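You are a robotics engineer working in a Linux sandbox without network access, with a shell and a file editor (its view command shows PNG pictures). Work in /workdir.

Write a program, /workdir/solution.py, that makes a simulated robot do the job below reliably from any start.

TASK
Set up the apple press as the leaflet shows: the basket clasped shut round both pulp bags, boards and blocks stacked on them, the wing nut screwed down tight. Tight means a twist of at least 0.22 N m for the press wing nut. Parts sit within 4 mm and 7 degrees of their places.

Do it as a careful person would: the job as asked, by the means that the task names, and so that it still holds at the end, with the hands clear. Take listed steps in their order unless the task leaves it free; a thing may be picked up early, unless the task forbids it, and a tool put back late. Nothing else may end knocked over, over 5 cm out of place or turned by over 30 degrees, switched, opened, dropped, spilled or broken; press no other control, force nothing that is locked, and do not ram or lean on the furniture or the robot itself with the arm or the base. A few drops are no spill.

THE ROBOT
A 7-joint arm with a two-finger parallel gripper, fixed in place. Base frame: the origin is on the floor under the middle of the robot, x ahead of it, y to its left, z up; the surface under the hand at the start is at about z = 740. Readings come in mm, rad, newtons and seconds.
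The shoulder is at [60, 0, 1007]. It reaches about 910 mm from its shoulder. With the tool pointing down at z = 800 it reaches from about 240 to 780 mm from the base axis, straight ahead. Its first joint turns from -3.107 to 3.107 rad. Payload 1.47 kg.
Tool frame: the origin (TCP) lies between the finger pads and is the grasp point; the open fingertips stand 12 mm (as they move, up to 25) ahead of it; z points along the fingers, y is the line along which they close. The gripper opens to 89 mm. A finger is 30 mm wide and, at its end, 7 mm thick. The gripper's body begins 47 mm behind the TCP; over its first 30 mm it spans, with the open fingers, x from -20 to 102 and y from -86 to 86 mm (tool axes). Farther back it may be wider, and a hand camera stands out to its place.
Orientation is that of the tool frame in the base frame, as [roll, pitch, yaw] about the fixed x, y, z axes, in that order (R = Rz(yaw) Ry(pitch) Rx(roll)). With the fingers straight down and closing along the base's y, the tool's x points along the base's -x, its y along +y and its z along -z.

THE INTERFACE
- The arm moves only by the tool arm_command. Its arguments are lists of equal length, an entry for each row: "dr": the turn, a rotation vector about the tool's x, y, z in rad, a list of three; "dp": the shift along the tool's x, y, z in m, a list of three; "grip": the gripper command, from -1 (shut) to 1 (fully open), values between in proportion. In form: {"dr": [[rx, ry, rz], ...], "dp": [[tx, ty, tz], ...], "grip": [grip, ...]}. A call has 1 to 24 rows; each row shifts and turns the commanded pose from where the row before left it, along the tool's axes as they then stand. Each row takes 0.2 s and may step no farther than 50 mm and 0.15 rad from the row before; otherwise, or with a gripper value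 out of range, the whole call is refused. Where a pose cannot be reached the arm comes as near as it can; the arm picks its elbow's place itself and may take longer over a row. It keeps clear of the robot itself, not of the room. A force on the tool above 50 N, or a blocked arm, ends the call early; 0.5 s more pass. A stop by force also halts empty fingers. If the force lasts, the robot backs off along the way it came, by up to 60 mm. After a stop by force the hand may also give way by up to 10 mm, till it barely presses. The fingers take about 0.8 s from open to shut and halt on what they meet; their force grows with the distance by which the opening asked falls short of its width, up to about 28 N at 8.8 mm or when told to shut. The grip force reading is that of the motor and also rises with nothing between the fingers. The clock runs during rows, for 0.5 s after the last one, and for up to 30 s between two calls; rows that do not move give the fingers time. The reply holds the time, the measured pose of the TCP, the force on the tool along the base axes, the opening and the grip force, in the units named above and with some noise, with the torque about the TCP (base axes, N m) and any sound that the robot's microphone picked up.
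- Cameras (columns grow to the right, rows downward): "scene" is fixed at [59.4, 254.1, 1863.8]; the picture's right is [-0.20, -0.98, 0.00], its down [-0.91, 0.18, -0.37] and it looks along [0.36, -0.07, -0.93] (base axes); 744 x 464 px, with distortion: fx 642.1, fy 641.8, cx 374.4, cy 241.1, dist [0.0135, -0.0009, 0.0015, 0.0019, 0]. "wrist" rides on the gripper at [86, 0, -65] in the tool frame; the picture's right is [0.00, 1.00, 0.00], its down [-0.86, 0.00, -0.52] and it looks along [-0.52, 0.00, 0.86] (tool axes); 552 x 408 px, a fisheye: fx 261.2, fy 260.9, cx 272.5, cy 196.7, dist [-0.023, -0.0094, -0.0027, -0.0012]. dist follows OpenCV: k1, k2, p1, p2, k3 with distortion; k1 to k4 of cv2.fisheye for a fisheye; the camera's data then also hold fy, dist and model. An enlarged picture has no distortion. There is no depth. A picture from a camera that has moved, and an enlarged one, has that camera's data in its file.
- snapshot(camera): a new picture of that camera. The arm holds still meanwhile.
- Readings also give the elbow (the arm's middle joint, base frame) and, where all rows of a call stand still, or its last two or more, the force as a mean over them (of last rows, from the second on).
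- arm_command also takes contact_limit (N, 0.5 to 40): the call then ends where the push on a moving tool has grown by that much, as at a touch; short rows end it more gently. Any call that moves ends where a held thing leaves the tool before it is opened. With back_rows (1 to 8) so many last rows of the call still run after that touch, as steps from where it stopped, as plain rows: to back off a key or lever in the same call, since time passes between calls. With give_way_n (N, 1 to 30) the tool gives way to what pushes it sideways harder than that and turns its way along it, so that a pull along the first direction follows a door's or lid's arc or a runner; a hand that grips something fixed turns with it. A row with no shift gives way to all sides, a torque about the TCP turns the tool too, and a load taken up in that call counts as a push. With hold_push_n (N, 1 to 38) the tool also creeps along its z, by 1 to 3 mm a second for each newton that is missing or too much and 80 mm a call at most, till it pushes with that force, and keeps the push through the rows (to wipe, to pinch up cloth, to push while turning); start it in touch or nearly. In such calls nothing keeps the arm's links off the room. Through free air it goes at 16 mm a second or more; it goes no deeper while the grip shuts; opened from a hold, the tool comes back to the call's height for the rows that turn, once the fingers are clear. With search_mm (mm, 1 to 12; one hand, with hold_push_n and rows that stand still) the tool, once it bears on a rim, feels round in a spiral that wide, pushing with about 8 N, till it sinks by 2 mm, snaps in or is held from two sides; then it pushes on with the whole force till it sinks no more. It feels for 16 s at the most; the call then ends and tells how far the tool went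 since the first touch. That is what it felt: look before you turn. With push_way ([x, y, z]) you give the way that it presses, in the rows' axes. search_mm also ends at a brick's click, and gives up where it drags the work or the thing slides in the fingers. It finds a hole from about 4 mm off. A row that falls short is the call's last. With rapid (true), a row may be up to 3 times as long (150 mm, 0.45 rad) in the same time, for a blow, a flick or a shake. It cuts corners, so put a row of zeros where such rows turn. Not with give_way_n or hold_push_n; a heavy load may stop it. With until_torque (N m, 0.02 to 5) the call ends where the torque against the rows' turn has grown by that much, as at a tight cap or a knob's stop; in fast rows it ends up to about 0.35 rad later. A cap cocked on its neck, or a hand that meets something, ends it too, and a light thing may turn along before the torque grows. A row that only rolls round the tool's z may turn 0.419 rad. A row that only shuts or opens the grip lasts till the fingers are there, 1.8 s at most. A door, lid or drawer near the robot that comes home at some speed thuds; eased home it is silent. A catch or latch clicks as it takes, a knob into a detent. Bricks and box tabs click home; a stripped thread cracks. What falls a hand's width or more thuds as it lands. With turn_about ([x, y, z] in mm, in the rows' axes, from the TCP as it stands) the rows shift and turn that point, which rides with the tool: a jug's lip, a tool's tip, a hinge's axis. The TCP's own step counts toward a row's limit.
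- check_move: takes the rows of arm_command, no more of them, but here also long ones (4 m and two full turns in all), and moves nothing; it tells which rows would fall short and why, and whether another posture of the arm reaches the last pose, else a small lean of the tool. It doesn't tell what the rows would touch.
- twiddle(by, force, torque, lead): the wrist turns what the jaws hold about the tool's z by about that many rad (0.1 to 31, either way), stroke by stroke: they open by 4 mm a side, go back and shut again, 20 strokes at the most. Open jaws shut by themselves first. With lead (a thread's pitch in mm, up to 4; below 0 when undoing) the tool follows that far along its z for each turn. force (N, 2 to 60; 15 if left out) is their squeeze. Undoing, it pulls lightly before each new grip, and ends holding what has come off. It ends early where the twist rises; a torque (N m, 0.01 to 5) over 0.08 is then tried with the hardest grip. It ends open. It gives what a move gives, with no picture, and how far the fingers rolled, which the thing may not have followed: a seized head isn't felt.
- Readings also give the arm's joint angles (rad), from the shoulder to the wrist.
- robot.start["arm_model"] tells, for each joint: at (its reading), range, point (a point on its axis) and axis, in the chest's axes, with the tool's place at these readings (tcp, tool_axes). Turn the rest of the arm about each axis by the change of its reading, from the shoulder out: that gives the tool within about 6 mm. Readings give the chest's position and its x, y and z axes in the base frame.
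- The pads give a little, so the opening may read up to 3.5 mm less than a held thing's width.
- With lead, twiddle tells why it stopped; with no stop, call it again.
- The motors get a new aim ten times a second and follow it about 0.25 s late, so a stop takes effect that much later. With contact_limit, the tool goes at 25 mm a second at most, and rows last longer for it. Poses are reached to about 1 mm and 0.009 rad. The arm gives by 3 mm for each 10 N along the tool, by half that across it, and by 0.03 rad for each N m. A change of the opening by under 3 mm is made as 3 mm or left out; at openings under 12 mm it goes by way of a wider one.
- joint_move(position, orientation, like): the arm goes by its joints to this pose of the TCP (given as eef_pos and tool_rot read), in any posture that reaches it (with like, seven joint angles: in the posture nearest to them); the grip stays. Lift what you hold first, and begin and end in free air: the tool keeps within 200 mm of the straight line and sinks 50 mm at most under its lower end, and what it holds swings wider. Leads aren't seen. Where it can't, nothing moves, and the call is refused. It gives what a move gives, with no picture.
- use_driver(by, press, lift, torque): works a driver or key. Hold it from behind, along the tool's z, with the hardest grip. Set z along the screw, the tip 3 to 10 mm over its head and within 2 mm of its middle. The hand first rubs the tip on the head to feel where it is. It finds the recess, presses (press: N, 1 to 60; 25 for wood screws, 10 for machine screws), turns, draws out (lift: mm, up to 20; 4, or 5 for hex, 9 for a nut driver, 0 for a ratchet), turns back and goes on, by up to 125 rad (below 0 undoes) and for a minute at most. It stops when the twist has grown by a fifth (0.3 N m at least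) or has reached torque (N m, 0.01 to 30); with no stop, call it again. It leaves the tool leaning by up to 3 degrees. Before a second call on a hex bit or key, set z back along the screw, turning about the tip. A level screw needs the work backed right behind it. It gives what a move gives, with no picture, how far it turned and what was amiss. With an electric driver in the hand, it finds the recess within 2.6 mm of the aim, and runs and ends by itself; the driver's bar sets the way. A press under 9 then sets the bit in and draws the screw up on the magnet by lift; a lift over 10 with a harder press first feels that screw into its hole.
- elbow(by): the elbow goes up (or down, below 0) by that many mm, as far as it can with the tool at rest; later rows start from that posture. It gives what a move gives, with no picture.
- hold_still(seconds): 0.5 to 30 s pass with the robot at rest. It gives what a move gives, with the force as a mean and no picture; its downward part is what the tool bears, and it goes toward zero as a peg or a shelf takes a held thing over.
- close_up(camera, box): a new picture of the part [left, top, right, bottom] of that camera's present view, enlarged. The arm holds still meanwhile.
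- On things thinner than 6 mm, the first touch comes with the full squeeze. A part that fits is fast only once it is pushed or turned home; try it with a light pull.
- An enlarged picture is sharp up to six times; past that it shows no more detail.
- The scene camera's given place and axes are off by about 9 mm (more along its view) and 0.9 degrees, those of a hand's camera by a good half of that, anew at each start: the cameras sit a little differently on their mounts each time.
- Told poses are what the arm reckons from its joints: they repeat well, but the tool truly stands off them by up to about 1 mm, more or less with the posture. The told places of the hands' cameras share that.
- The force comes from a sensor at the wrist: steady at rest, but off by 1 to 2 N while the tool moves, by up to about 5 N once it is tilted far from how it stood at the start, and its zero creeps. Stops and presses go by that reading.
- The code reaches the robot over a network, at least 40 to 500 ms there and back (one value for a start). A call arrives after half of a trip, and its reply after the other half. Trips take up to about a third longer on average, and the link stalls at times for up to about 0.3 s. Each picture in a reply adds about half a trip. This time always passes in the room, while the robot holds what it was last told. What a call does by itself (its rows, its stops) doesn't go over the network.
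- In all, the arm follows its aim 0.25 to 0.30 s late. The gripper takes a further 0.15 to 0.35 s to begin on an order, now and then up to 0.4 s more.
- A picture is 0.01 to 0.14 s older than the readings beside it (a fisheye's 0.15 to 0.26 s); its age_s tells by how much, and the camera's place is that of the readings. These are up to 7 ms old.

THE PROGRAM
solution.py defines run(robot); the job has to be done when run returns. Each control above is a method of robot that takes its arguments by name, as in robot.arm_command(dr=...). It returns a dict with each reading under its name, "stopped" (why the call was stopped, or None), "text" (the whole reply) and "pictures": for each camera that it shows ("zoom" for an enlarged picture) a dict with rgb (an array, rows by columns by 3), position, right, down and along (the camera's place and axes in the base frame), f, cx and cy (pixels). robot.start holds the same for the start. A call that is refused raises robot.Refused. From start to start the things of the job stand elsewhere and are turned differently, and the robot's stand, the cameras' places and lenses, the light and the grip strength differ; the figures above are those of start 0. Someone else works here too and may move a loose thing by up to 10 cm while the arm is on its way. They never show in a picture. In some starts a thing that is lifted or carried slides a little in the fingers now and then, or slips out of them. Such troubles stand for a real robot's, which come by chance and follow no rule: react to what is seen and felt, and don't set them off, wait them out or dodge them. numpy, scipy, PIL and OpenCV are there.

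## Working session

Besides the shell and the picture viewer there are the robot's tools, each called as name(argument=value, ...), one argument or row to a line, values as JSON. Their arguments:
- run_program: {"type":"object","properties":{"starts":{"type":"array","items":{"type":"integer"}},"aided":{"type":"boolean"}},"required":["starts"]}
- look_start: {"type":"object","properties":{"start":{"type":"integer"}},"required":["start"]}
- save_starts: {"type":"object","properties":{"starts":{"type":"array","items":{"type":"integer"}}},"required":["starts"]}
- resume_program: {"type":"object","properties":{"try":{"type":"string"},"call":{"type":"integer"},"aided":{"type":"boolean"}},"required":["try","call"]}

Start 0 reads:
time: 0.0
eef_pos: [396.8, 103.3, 1094.3]
tool_rot: [-3.14, 0.0, 3.14]
ft_force: [0.0, 0.0, 0.0]
ft_torque: [0.0, 0.0, 0.0]
finger_gap: 88.7
grip_force: 0.1
joint angles: [1.468, -0.709, -0.785, 2.054, -0.48, 1.628, -2.349]
elbow: [80.0, -166.1, 1254.1]
chest position: [-0.1, -0.0, 1007.1]
chest axes: [[1.0, -0.0004, 0.0], [0.0004, 1.0, 0.0], [0.0, 0.0, 1.0]]
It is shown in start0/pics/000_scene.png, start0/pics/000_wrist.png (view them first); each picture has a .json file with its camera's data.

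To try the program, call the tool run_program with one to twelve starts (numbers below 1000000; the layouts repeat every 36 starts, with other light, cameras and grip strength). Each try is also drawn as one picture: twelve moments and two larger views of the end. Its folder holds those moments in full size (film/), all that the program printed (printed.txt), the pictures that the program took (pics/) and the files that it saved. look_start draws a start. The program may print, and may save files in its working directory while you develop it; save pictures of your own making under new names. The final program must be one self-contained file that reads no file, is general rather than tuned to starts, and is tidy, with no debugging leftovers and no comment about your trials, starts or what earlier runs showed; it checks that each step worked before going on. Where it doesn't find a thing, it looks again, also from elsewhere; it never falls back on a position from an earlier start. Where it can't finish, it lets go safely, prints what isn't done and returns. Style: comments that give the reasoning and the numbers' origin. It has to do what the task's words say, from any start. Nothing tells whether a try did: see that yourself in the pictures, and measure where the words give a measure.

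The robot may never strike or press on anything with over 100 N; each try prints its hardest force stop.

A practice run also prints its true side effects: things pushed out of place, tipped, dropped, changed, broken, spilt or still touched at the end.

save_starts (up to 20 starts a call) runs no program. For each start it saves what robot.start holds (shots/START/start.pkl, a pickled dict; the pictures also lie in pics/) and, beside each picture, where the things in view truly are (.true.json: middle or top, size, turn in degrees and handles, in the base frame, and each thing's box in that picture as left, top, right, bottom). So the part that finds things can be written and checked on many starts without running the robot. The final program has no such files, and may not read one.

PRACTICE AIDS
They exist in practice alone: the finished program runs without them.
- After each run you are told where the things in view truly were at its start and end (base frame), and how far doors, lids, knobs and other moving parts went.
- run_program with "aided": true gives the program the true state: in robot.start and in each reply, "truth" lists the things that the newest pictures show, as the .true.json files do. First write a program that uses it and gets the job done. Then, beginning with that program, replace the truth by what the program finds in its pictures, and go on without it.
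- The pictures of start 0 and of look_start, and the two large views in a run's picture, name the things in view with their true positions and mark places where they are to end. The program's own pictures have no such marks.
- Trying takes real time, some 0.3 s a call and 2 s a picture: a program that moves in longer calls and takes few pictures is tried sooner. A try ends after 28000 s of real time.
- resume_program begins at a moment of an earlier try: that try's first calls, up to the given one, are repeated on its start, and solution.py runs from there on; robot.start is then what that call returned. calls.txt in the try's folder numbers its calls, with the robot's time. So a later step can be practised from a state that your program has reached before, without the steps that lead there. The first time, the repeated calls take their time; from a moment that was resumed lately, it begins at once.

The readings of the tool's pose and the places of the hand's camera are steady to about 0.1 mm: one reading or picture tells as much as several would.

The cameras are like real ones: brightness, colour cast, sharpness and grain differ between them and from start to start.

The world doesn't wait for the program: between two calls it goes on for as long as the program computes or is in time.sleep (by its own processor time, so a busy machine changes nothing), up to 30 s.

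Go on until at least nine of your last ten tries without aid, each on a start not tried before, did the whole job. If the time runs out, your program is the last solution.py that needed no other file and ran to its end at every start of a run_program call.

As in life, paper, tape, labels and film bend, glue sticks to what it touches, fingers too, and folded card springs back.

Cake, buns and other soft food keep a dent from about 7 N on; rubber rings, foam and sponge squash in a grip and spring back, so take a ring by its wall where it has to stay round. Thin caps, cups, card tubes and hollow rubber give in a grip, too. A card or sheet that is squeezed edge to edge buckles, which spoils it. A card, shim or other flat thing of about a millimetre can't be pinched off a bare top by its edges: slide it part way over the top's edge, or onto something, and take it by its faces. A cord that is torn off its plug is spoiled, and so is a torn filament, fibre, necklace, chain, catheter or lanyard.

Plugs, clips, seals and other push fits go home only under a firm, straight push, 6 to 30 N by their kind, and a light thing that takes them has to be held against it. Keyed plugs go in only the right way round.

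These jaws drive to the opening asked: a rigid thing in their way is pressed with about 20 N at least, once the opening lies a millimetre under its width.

```bash
cd /workdir; ls -laR . | head -50; cat start0/pics/*.json; nproc; free -g; python3 -c "import cv2, scipy, numpy; print(cv2.__version__, scipy.__version__, numpy.__version__)"
```

```text
.:
total 16
drwxr-xr-x  4 agent agent 4096 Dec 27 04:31 .
drwxr-xr-x 22 root  root  4096 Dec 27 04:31 ..
drwxr-xr-x  2 agent agent 4096 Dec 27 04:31 pics
drwxr-xr-x  3 agent agent 4096 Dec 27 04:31 start0

./pics:
total 8
drwxr-xr-x 2 agent agent 4096 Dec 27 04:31 .
drwxr-xr-x 4 agent agent 4096 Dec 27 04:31 ..

./start0:
total 12
drwxr-xr-x 3 agent agent 4096 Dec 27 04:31 .
drwxr-xr-x 4 agent agent 4096 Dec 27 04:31 ..
drwxr-xr-x 2 agent agent 4096 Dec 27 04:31 pics

./start0/pics:
total 772
drwxr-xr-x 2 agent agent   4096 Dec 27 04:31 .
drwxr-xr-x 3 agent agent   4096 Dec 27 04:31 ..
-rw-r--r-- 1 agent agent    272 Jan  1  1970 000_scene.json
-rw-r--r-- 1 agent agent 501191 Jan  1  1970 000_scene.png
-rw-r--r-- 1 agent agent    271 Jan  1  1970 000_wrist.json
-rw-r--r-- 1 agent agent 268222 Jan  1  1970 000_wrist.png
{"position": [59.4, 254.1, 1863.8], "right": [-0.1989, -0.98, 0.0], "down": [-0.9102, 0.1848, -0.3708], "along": [0.3634, -0.0738, -0.9287], "f": 642.1, "cx": 374.4, "cy": 241.1, "fy": 641.8, "dist": [0.0135, -0.0009, 0.0015, 0.0019, 0], "model": "radial", "age_s": 0.113}{"position": [310.2, 102.8, 1159.3], "right": [0.001, 1.0, -0.0026], "down": [0.8562, 0.0005, 0.5168], "along": [0.5168, -0.0027, -0.8562], "f": 261.2, "cx": 272.5, "cy": 196.7, "fy": 260.9, "dist": [-0.023, -0.0094, -0.0027, -0.0012], "model": "fisheye", "age_s": 0.203}2
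               total        used        free      shared  buff/cache   available
Mem:               3           0           3           0           0           3
Swap:              0           0           0
4.12.0 1.16.1 2.3.5
```

View /workdir/start0/pics/000_scene.png

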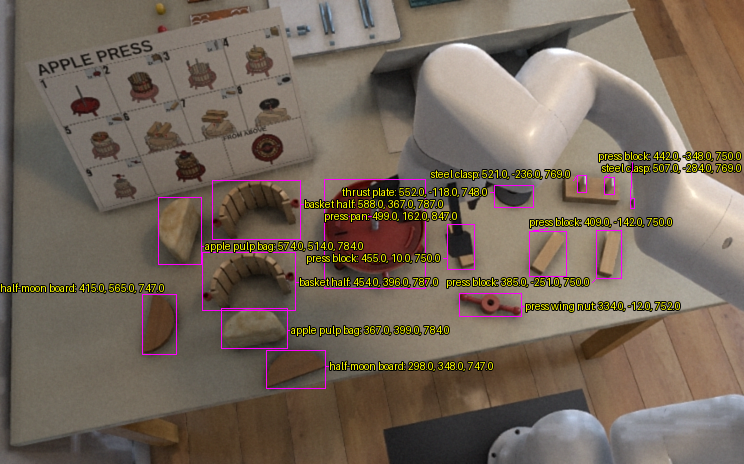

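View /workdir/start0/pics/000_wrist.png

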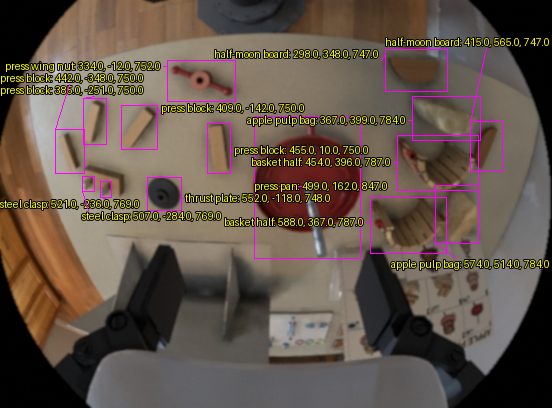

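save_starts(
  starts=[0,1,2,3,4,5,6,7,8,9,10,11,12,13,14,15,16,17,18,19],
)

```text
shots/0: start.pkl, pics/000_scene.true.json, pics/000_wrist.true.json
shots/1: start.pkl, pics/000_scene.true.json, pics/000_wrist.true.json
shots/2: start.pkl, pics/000_scene.true.json, pics/000_wrist.true.json
shots/3: start.pkl, pics/000_scene.true.json, pics/000_wrist.true.json
shots/4: start.pkl, pics/000_scene.true.json, pics/000_wrist.true.json
shots/5: start.pkl, pics/000_scene.true.json, pics/000_wrist.true.json
shots/6: start.pkl, pics/000_scene.true.json, pics/000_wrist.true.json
shots/7: start.pkl, pics/000_scene.true.json, pics/000_wrist.true.json
shots/8: start.pkl, pics/000_scene.true.json, pics/000_wrist.true.json
shots/9: start.pkl, pics/000_scene.true.json, pics/000_wrist.true.json
shots/10: start.pkl, pics/000_scene.true.json, pics/000_wrist.true.json
shots/11: start.pkl, pics/000_scene.true.json, pics/000_wrist.true.json
shots/12: start.pkl, pics/000_scene.true.json, pics/000_wrist.true.json
shots/13: start.pkl, pics/000_scene.true.json, pics/000_wrist.true.json
shots/14: start.pkl, pics/000_scene.true.json, pics/000_wrist.true.json
shots/15: start.pkl, pics/000_scene.true.json, pics/000_wrist.true.json
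shots/16: start.pkl, pics/000_scene.true.json, pics/000_wrist.true.json
shots/17: start.pkl, pics/000_scene.true.json, pics/000_wrist.true.json
shots/18: start.pkl, pics/000_scene.true.json, pics/000_wrist.true.json
shots/19: start.pkl, pics/000_scene.true.json, pics/000_wrist.true.json
```

```bash
cd /workdir; ls -R shots | head -30; cat shots/0/pics/*scene.true.json; python3 -c "
import pickle
d=pickle.load(open('shots/0/start.pkl','rb'))
for k,v in d.items():
    if k!='pictures': print(k,v)
print({k:list(v) for k,v in d['pictures'].items()})
"; pip list 2>/dev/null; which gcc g++ cc
```

```text
shots:
0
1
10
11
12
13
14
15
16
17
18
19
2
3
4
5
6
7
8
9

shots/0:
pics
start.pkl

shots/0/pics:
000_scene.json
000_scene.png
000_scene.true.json
{"time_s": 0.0, "things": [{"name": "press pan", "centre": [499.0, 162.0, 847.0], "size": [182.0, 212.0, 215.0], "yaw": -90.0, "tilt": 0, "foot_top_z": [740.0, 955.0], "box": [324, 179, 425, 288]}, {"name": "basket half", "centre": [454.0, 396.0, 787.0], "size": [157.0, 62.0, 94.0], "yaw": -87.0, "tilt": 0, "foot_top_z": [740.0, 834.0], "box": [202, 252, 295, 310]}, {"name": "steel clasp", "centre": [521.0, -236.0, 769.0], "size": [5.0, 20.0, 50.0], "yaw": -106.0, "tilt": 3, "foot_top_z": [744.0, 794.0], "box": [577, 175, 586, 192]}, {"name": "apple pulp bag", "centre": [574.0, 514.0, 784.0], "size": [100.0, 44.0, 88.0], "yaw": -21.0, "tilt": 0, "foot_top_z": [740.0, 828.0], "box": [158, 197, 201, 264]}, {"name": "half-moon board", "centre": [298.0, 348.0, 747.0], "size": [105.0, 46.0, 14.0], "yaw": -82.0, "tilt": 0, "foot_top_z": [740.0, 754.0], "box": [266, 350, 325, 388]}, {"name": "basket half", "centre": [588.0, 367.0, 787.0], "size": [157.0, 62.0, 94.0], "yaw": -86.0, "tilt": 0, "foot_top_z": [740.0, 834.0], "box": [212, 180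, 300, 239]}, {"name": "steel clasp", "centre": [507.0, -284.0, 769.0], "size": [5.0, 20.0, 50.0], "yaw": -106.0, "tilt": 3, "foot_top_z": [744.0, 794.0], "box": [604, 177, 614, 194]}, {"name": "apple pulp bag", "centre": [367.0, 399.0, 784.0], "size": [100.0, 44.0, 88.0], "yaw": -90.0, "tilt": 0, "foot_top_z": [740.0, 828.0], "box": [221, 308, 287, 348]}, {"name": "half-moon board", "centre": [415.0, 565.0, 747.0], "size": [105.0, 46.0, 14.0], "yaw": 166.0, "tilt": 0, "foot_top_z": [740.0, 754.0], "box": [142, 294, 176, 354]}, {"name": "press block", "centre": [409.0, -142.0, 750.0], "size": [84.0, 24.0, 20.0], "yaw": 133.0, "tilt": 0, "foot_top_z": [740.0, 760.0], "box": [529, 231, 566, 276]}, {"name": "press block", "centre": [455.0, 10.0, 750.0], "size": [84.0, 24.0, 20.0], "yaw": 4.0, "tilt": 0, "foot_top_z": [740.0, 760.0], "box": [447, 224, 474, 269]}, {"name": "press block", "centre": [385.0, -251.0, 750.0], "size": [84.0, 24.0, 20.0], "yaw": -30.0, "tilt": 0, "foot_top_z": [740.0, 760.0], "box": [596, 230, 621, 278]}, {"name": "press block", "centre": [442.0, -348.0, 750.0], "size": [84.0, 24.0, 20.0], "yaw": -171.0, "tilt": 0, "foot_top_z": [740.0, 760.0], "box": [630, 198, 634, 208]}, {"name": "thrust plate", "centre": [552.0, -118.0, 748.0], "size": [74.0, 74.0, 16.0], "yaw": 98.0, "tilt": 0, "foot_top_z": [740.0, 756.0], "box": [494, 185, 533, 207]}, {"name": "press wing nut", "centre": [334.0, -12.0, 752.0], "size": [112.0, 30.0, 24.0], "yaw": 63.0, "tilt": 0, "foot_top_z": [740.0, 764.0], "box": [459, 293, 521, 316]}]}stopped None
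text time: 0.0
eef_pos: [396.8, 103.3, 1094.3]
tool_rot: [-3.14, 0.0, 3.14]
ft_force: [0.0, 0.0, 0.0]
ft_torque: [0.0, 0.0, 0.0]
finger_gap: 88.7
grip_force: 0.1
joint angles: [1.468, -0.709, -0.785, 2.054, -0.48, 1.628, -2.349]
elbow: [80.0, -166.1, 1254.1]
chest position: [-0.1, -0.0, 1007.1]
chest axes: [[1.0, -0.0004, 0.0], [0.0004, 1.0, 0.0], [0.0, 0.0, 1.0]]
time 0.0
eef_pos [396.8, 103.3, 1094.3]
tool_rot [-3.14, 0.0, 3.14]
ft_force [0.0, 0.0, 0.0]
ft_torque [0.0, 0.0, 0.0]
finger_gap 88.7
grip_force 0.1
joint angles [1.468, -0.709, -0.785, 2.054, -0.48, 1.628, -2.349]
elbow [80.0, -166.1, 1254.1]
chest position [-0.1, -0.0, 1007.1]
chest axes [[1.0, -0.0004, 0.0], [0.0004, 1.0, 0.0], [0.0, 0.0, 1.0]]
arm_model {'at': [1.46852, -0.70895, -0.78505, 2.0539, -0.48014, 1.62769, -2.34991], 'range': [[-3.05433, 3.05433], [-2.02458, 2.05949], [-3.05433, 3.05433], [-0.05236, 3.15905], [-3.05433, 3.05433], [-1.65806, 3.10669], [-3.05433, 3.05433]], 'point': [[60.0, 0.0, 0.0], [60.0, 0.0, 0.0], [40.5, -189.8, 222.4], [80.3, -165.5, 246.6], [343.5, 49.8, 334.2], [343.5, 49.8, 334.2], [396.9, 103.6, 237.1]], 'axis': [[0.0, 0.0, 1.0], [-0.9948, 0.1022, 0.0], [-0.0665, -0.6477, 0.759], [-0.6489, 0.606, 0.4602], [0.7022, 0.7099, 0.0553], [-0.7109, 0.7033, -0.0012], [-0.0003, -0.002, -1.0]], 'slides': [False, False, False, False, False, False, False], 'tcp': [396.9, 103.3, 87.3], 'tool_axes': [[-1.0, 0.001, 0.0003], [0.001, 1.0, -0.002], [-0.0003, -0.002, -1.0]]}
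{'scene': ['position', 'right', 'down', 'along', 'f', 'cx', 'cy', 'fy', 'dist', 'model', 'age_s', 'rgb'], 'wrist': ['position', 'right', 'down', 'along', 'f', 'cx', 'cy', 'fy', 'dist', 'model', 'age_s', 'rgb']}which: no gcc in (/usr/local/sbin:/usr/local/bin:/usr/sbin:/usr/bin:/sbin:/bin)
which: no g++ in (/usr/local/sbin:/usr/local/bin:/usr/sbin:/usr/bin:/sbin:/bin)
which: no cc in (/usr/local/sbin:/usr/local/bin:/usr/sbin:/usr/bin:/sbin:/bin)
```

```bash
cd /workdir; cat > solution.py <<'EOF'
import numpy as np
from PIL import Image
def run(robot):
    for i,b in enumerate([[20,0,320,215],[20,40,140,130],[120,20,240,110],[190,10,310,100],[50,110,170,215],[130,80,250,190],[200,70,320,170],[190,170,310,260],[320,170,440,290],[540,160,640,220],[450,280,530,330]]):
        r=robot.close_up(camera="scene",box=b)
        p=r["pictures"]["zoom"]
        print({k:v for k,v in p.items() if k!='rgb'},p['rgb'].shape)
    print(r["text"])
    print([m for m in dir(robot) if not m.startswith('_')])
EOF
```

```text
(no output)
```

run_program(
  starts=[0],
  aided=true,
)

```text
start 0: the program ran to its end; ended at 8 s after 11 calls; force stops 0; side effects: none; picture: runs/002_start0/film.png
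truly, at the start (base frame, mm): press pan middle [499.0, 162.0, 847.0], turned -90.0 degrees; basket half middle [454.0, 396.0, 787.0], turned -87.0 degrees; steel clasp middle [521.0, -236.0, 769.0], turned -106.0 degrees; apple pulp bag middle [574.0, 514.0, 784.0], turned -21.0 degrees; half-moon board middle [298.0, 348.0, 747.0], turned -82.0 degrees; basket half middle [588.0, 367.0, 787.0], turned -86.0 degrees; steel clasp middle [507.0, -284.0, 769.0], turned -106.0 degrees; apple pulp bag middle [367.0, 399.0, 784.0], turned -90.0 degrees; half-moon board middle [415.0, 565.0, 747.0], turned 166.0 degrees; press block middle [409.0, -142.0, 750.0], turned 133.0 degrees; press block middle [455.0, 10.0, 750.0], turned 4.0 degrees; press block middle [385.0, -251.0, 750.0], turned -30.0 degrees; press block middle [442.0, -348.0, 750.0], turned -171.0 degrees; thrust plate middle [552.0, -118.0, 748.0], turned 98.0 degrees; press wing nut middle [334.0, -12.0, 752.0], turned 63.0 degrees
truly, at the end (base frame, mm): press pan middle [499.0, 162.0, 847.0], turned -90.0 degrees; basket half middle [454.0, 396.0, 787.0], turned -87.0 degrees; steel clasp middle [521.0, -236.0, 769.0], turned -106.0 degrees; apple pulp bag middle [574.0, 514.0, 784.0], turned -21.0 degrees; half-moon board middle [298.0, 348.0, 747.0], turned -82.0 degrees; basket half middle [588.0, 367.0, 787.0], turned -86.0 degrees; steel clasp middle [507.0, -284.0, 769.0], turned -106.0 degrees; apple pulp bag middle [367.0, 399.0, 784.0], turned -90.0 degrees; half-moon board middle [415.0, 565.0, 747.0], turned 166.0 degrees; press block middle [409.0, -142.0, 750.0], turned 133.0 degrees; press block middle [455.0, 10.0, 750.0], turned 4.0 degrees; press block middle [385.0, -251.0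, 750.0], turned -30.0 degrees; press block middle [442.0, -348.0, 750.0], turned -171.0 degrees; thrust plate middle [552.0, -118.0, 748.0], turned 98.0 degrees; press wing nut middle [334.0, -12.0, 752.0], turned 63.0 degrees
 -0.98  ,  0.    ]), 'down': array([-0.9102,  0.1848, -0.3708]), 'along': array([ 0.3634, -0.0738, -0.9287]), 'f': 3292.9, 'cx': 1881.3, 'cy': 1032.1, 'age_s': 0.103} (462, 744, 3)
{'position': array([  59.4,  254.1, 1863.8]), 'right': array([-0.1989, -0.98  ,  0.    ]), 'down': array([-0.9102,  0.1848, -0.3708]), 'along': array([ 0.3634, -0.0738, -0.9287]), 'f': 3292.9, 'cx': 1369.5, 'cy': 1134.7, 'age_s': 0.095} (462, 744, 3)
{'position': array([  59.4,  254.1, 1863.8]), 'right': array([-0.1989, -0.98  ,  0.    ]), 'down': array([-0.9102,  0.1848, -0.3708]), 'along': array([ 0.3634, -0.0738, -0.9287]), 'f': 3296.0, 'cx': 1011.1, 'cy': 1186.9, 'age_s': 0.104} (462, 744, 3)
{'position': array([  59.4,  254.1, 1863.8]), 'right': array([-0.1989, -0.98  ,  0.    ]), 'down': array([-0.9102,  0.1848, -0.3708]), 'along': array([ 0.3634, -0.0738, -0.9287]), 'f': 2822.1, 'cx': 1534.0, 'cy': 577.1, 'age_s': 0.116} (462, 744, 3)
{'position': array([  59.4,  254.1, 1863.8]), 'right': array([-0.1989, -0.98  ,  0.    ]), 'down': array([-0.9102,  0.1848, -0.3708]), 'along': array([ 0.3634, -0.0738, -0.9287]), 'f': 2692.3, 'cx': 1145.5, 'cy': 676.2, 'age_s': 0.102} (462, 744, 3)
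{'position': array([  59.4,  254.1, 1863.8]), 'right': array([-0.1989, -0.98  ,  0.    ]), 'down': array([-0.9102,  0.1848, -0.3708]), 'along': array([ 0.3634, -0.0738, -0.9287]), 'f': 2960.0, 'cx': 899.7, 'cy': 789.7, 'age_s': 0.104} (462, 744, 3)
{'position': array([  59.4,  254.1, 1863.8]), 'right': array([-0.1989, -0.98  ,  0.    ]), 'down': array([-0.9102,  0.1848, -0.3708]), 'along': array([ 0.3634, -0.0738, -0.9287]), 'f': 3289.8, 'cx': 1009.7, 'cy': 364.8, 'age_s': 0.103} (462, 744, 3)
{'position': array([  59.4,  254.1, 1863.8]), 'right': array([-0.1989, -0.98  ,  0.    ]), 'down': array([-0.9102,  0.1848, -0.3708]), 'along': array([ 0.3634, -0.0738, -0.9287]), 'f': 2470.8, 'cx': 350.5, 'cy': 273.7, 'age_s': 0.102} (462, 744, 3)
{'position': array([  59.4,  254.1, 1863.8]), 'right': array([-0.1989, -0.98  ,  0.    ]), 'down': array([-0.9102,  0.1848, -0.3708]), 'along': array([ 0.3634, -0.0738, -0.9287]), 'f': 4817.6, 'cx': -1239.9, 'cy': 614.2, 'age_s': 0.104} (462, 744, 3)
{'position': array([  59.4,  254.1, 1863.8]), 'right': array([-0.1989, -0.98  ,  0.    ]), 'down': array([-0.9102,  0.1848, -0.3708]), 'along': array([ 0.3634, -0.0738, -0.9287]), 'f': 5935.0, 'cx': -694.1, 'cy': -359.0, 'age_s': 0.106} (462, 744, 3)
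9.24 times; it has an f, cx and cy of its own
['Refused', 'start']
```

```bash
cd /workdir; ls -R runs/002_start0; cat runs/002_start0/printed.txt | tail -8; cat runs/002_start0/calls.txt
```

```text
runs/002_start0:
calls.txt
film
film.png
pics
printed.txt
solution.py

runs/002_start0/film:
00_0s.png
01_0s.png
02_0s.png
03_6s.png
04_6s.png
05_6s.png
06_6s.png
07_6s.png
08_6s.png
09_8s.png
10_8s.png
11_8s.png

runs/002_start0/pics:
000_scene.json
000_scene.png
000_wrist.json
000_wrist.png
001_zoom.json
001_zoom.png
002_zoom.json
002_zoom.png
003_zoom.json
003_zoom.png
004_zoom.json
004_zoom.png
005_zoom.json
005_zoom.png
006_zoom.json
006_zoom.png
007_zoom.json
007_zoom.png
008_zoom.json
008_zoom.png
010_zoom.json
010_zoom.png
011_zoom.json
011_zoom.png
012_zoom.json
012_zoom.png
{'position': array([  59.4,  254.1, 1863.8]), 'right': array([-0.1989, -0.98  ,  0.    ]), 'down': array([-0.9102,  0.1848, -0.3708]), 'along': array([ 0.3634, -0.0738, -0.9287]), 'f': 2692.3, 'cx': 1145.5, 'cy': 676.2, 'age_s': 0.102} (462, 744, 3)
{'position': array([  59.4,  254.1, 1863.8]), 'right': array([-0.1989, -0.98  ,  0.    ]), 'down': array([-0.9102,  0.1848, -0.3708]), 'along': array([ 0.3634, -0.0738, -0.9287]), 'f': 2960.0, 'cx': 899.7, 'cy': 789.7, 'age_s': 0.104} (462, 744, 3)
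{'position': array([  59.4,  254.1, 1863.8]), 'right': array([-0.1989, -0.98  ,  0.    ]), 'down': array([-0.9102,  0.1848, -0.3708]), 'along': array([ 0.3634, -0.0738, -0.9287]), 'f': 3289.8, 'cx': 1009.7, 'cy': 364.8, 'age_s': 0.103} (462, 744, 3)
{'position': array([  59.4,  254.1, 1863.8]), 'right': array([-0.1989, -0.98  ,  0.    ]), 'down': array([-0.9102,  0.1848, -0.3708]), 'along': array([ 0.3634, -0.0738, -0.9287]), 'f': 2470.8, 'cx': 350.5, 'cy': 273.7, 'age_s': 0.102} (462, 744, 3)
{'position': array([  59.4,  254.1, 1863.8]), 'right': array([-0.1989, -0.98  ,  0.    ]), 'down': array([-0.9102,  0.1848, -0.3708]), 'along': array([ 0.3634, -0.0738, -0.9287]), 'f': 4817.6, 'cx': -1239.9, 'cy': 614.2, 'age_s': 0.104} (462, 744, 3)
{'position': array([  59.4,  254.1, 1863.8]), 'right': array([-0.1989, -0.98  ,  0.    ]), 'down': array([-0.9102,  0.1848, -0.3708]), 'along': array([ 0.3634, -0.0738, -0.9287]), 'f': 5935.0, 'cx': -694.1, 'cy': -359.0, 'age_s': 0.106} (462, 744, 3)
9.24 times; it has an f, cx and cy of its own
['Refused', 'start']
1 0.3 s close_up
2 1.1 s close_up
3 1.8 s close_up
4 2.5 s close_up
5 3.4 s close_up
6 4.1 s close_up
7 4.8 s close_up
8 5.6 s close_up
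9 6.4 s close_up
10 7.1 s close_up
11 7.8 s close_up
```

View /workdir/runs/002_start0/film.png

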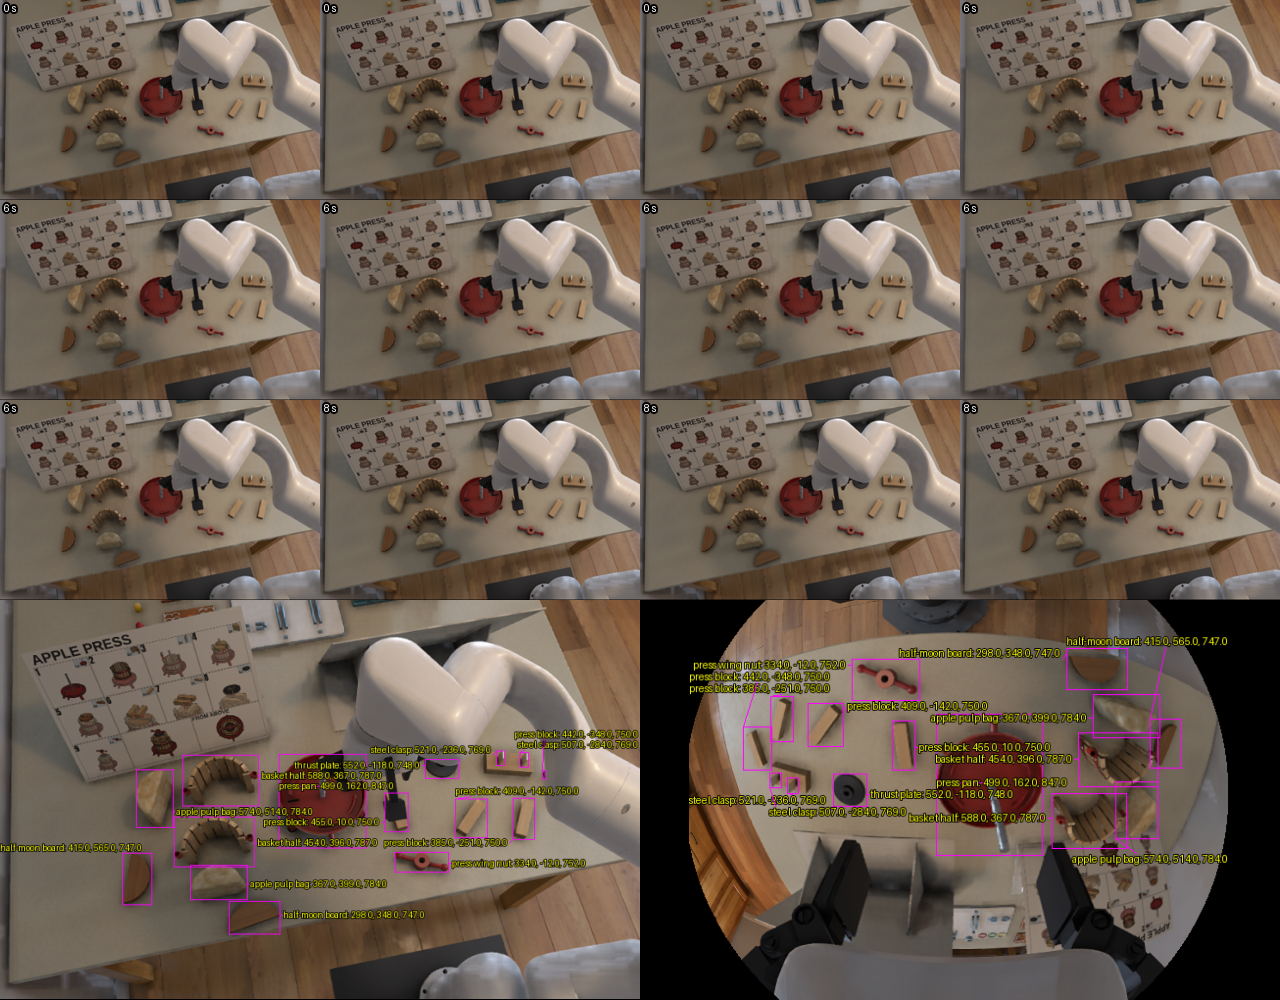

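View /workdir/runs/002_start0/pics/001_zoom.png

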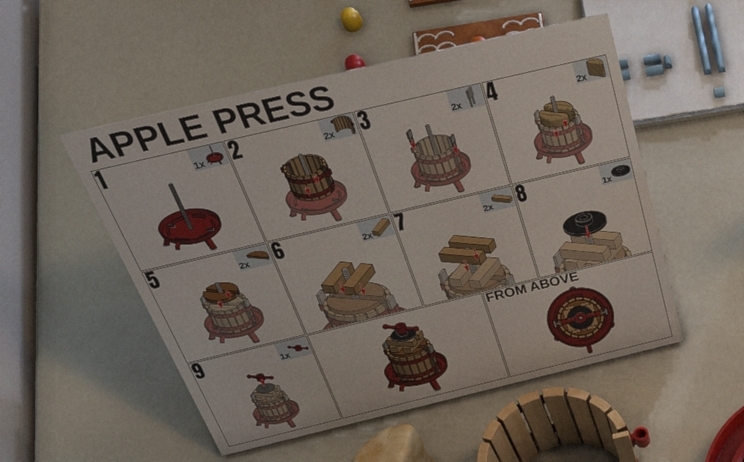

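```bash
cd /workdir; mkdir -p tmp; cat > mont.py <<'EOF'
import sys
from PIL import Image
def mont(files,out,cols=2,scale=1.0):
    ims=[Image.open(f).convert('RGB') if isinstance(f,str) else Image.fromarray(f) for f in files]
    ims=[i.resize((int(i.width*scale),int(i.height*scale)),Image.LANCZOS) for i in ims]
    w=max(i.width for i in ims);h=max(i.height for i in ims)
    rows=(len(ims)+cols-1)//cols
    M=Image.new('RGB',(w*cols,h*rows))
    for k,i in enumerate(ims): M.paste(i,((k%cols)*w,(k//cols)*h))
    M.save(out)
if __name__=='__main__':
    mont(sys.argv[4:],sys.argv[1],int(sys.argv[2]),float(sys.argv[3]))
EOF
P=runs/002_start0/pics; python3 mont.py tmp/a.png 2 1 $P/002_zoom.png $P/003_zoom.png $P/004_zoom.png $P/005_zoom.png $P/006_zoom.png $P/007_zoom.png;  python3 mont.py tmp/b.png 2 1 $P/008_zoom.png $P/010_zoom.png $P/011_zoom.png $P/012_zoom.png
```

```text
(no output)
```

View /workdir/tmp/a.png

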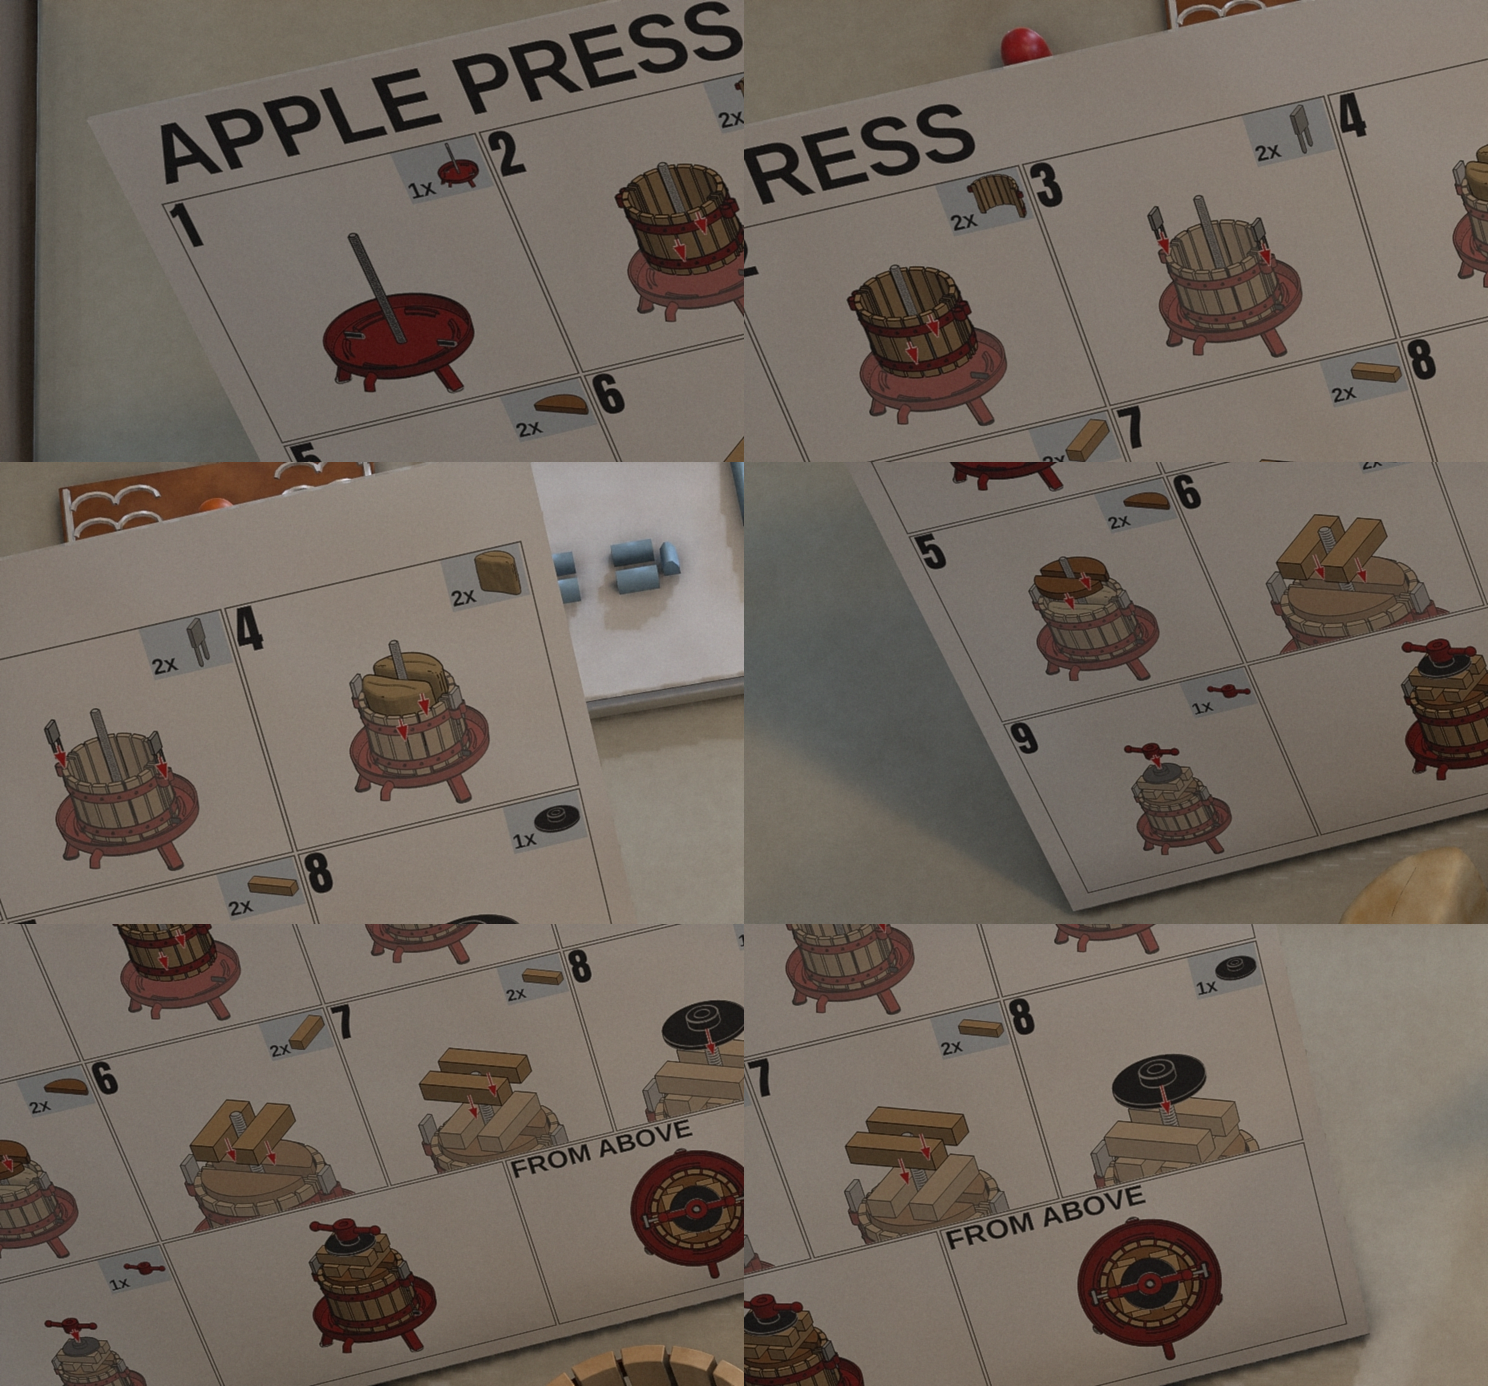

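View /workdir/tmp/b.png

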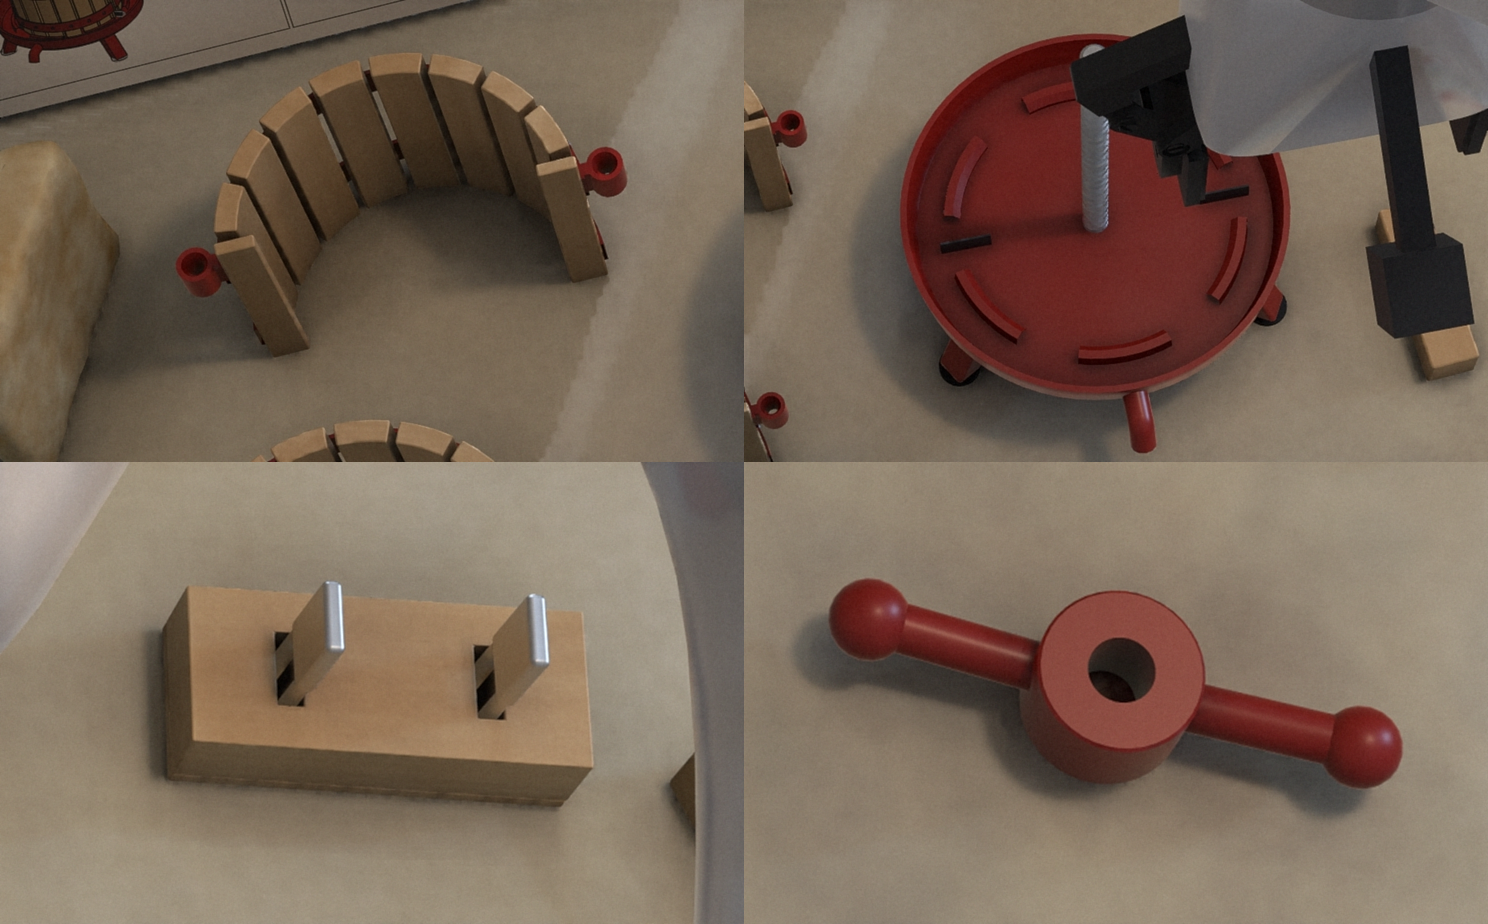

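save_starts(
  starts=[20,21,22,23],
)

```text
shots/20: start.pkl, pics/000_scene.true.json, pics/000_wrist.true.json
shots/21: start.pkl, pics/000_scene.true.json, pics/000_wrist.true.json
shots/22: start.pkl, pics/000_scene.true.json, pics/000_wrist.true.json
shots/23: start.pkl, pics/000_scene.true.json, pics/000_wrist.true.json
```

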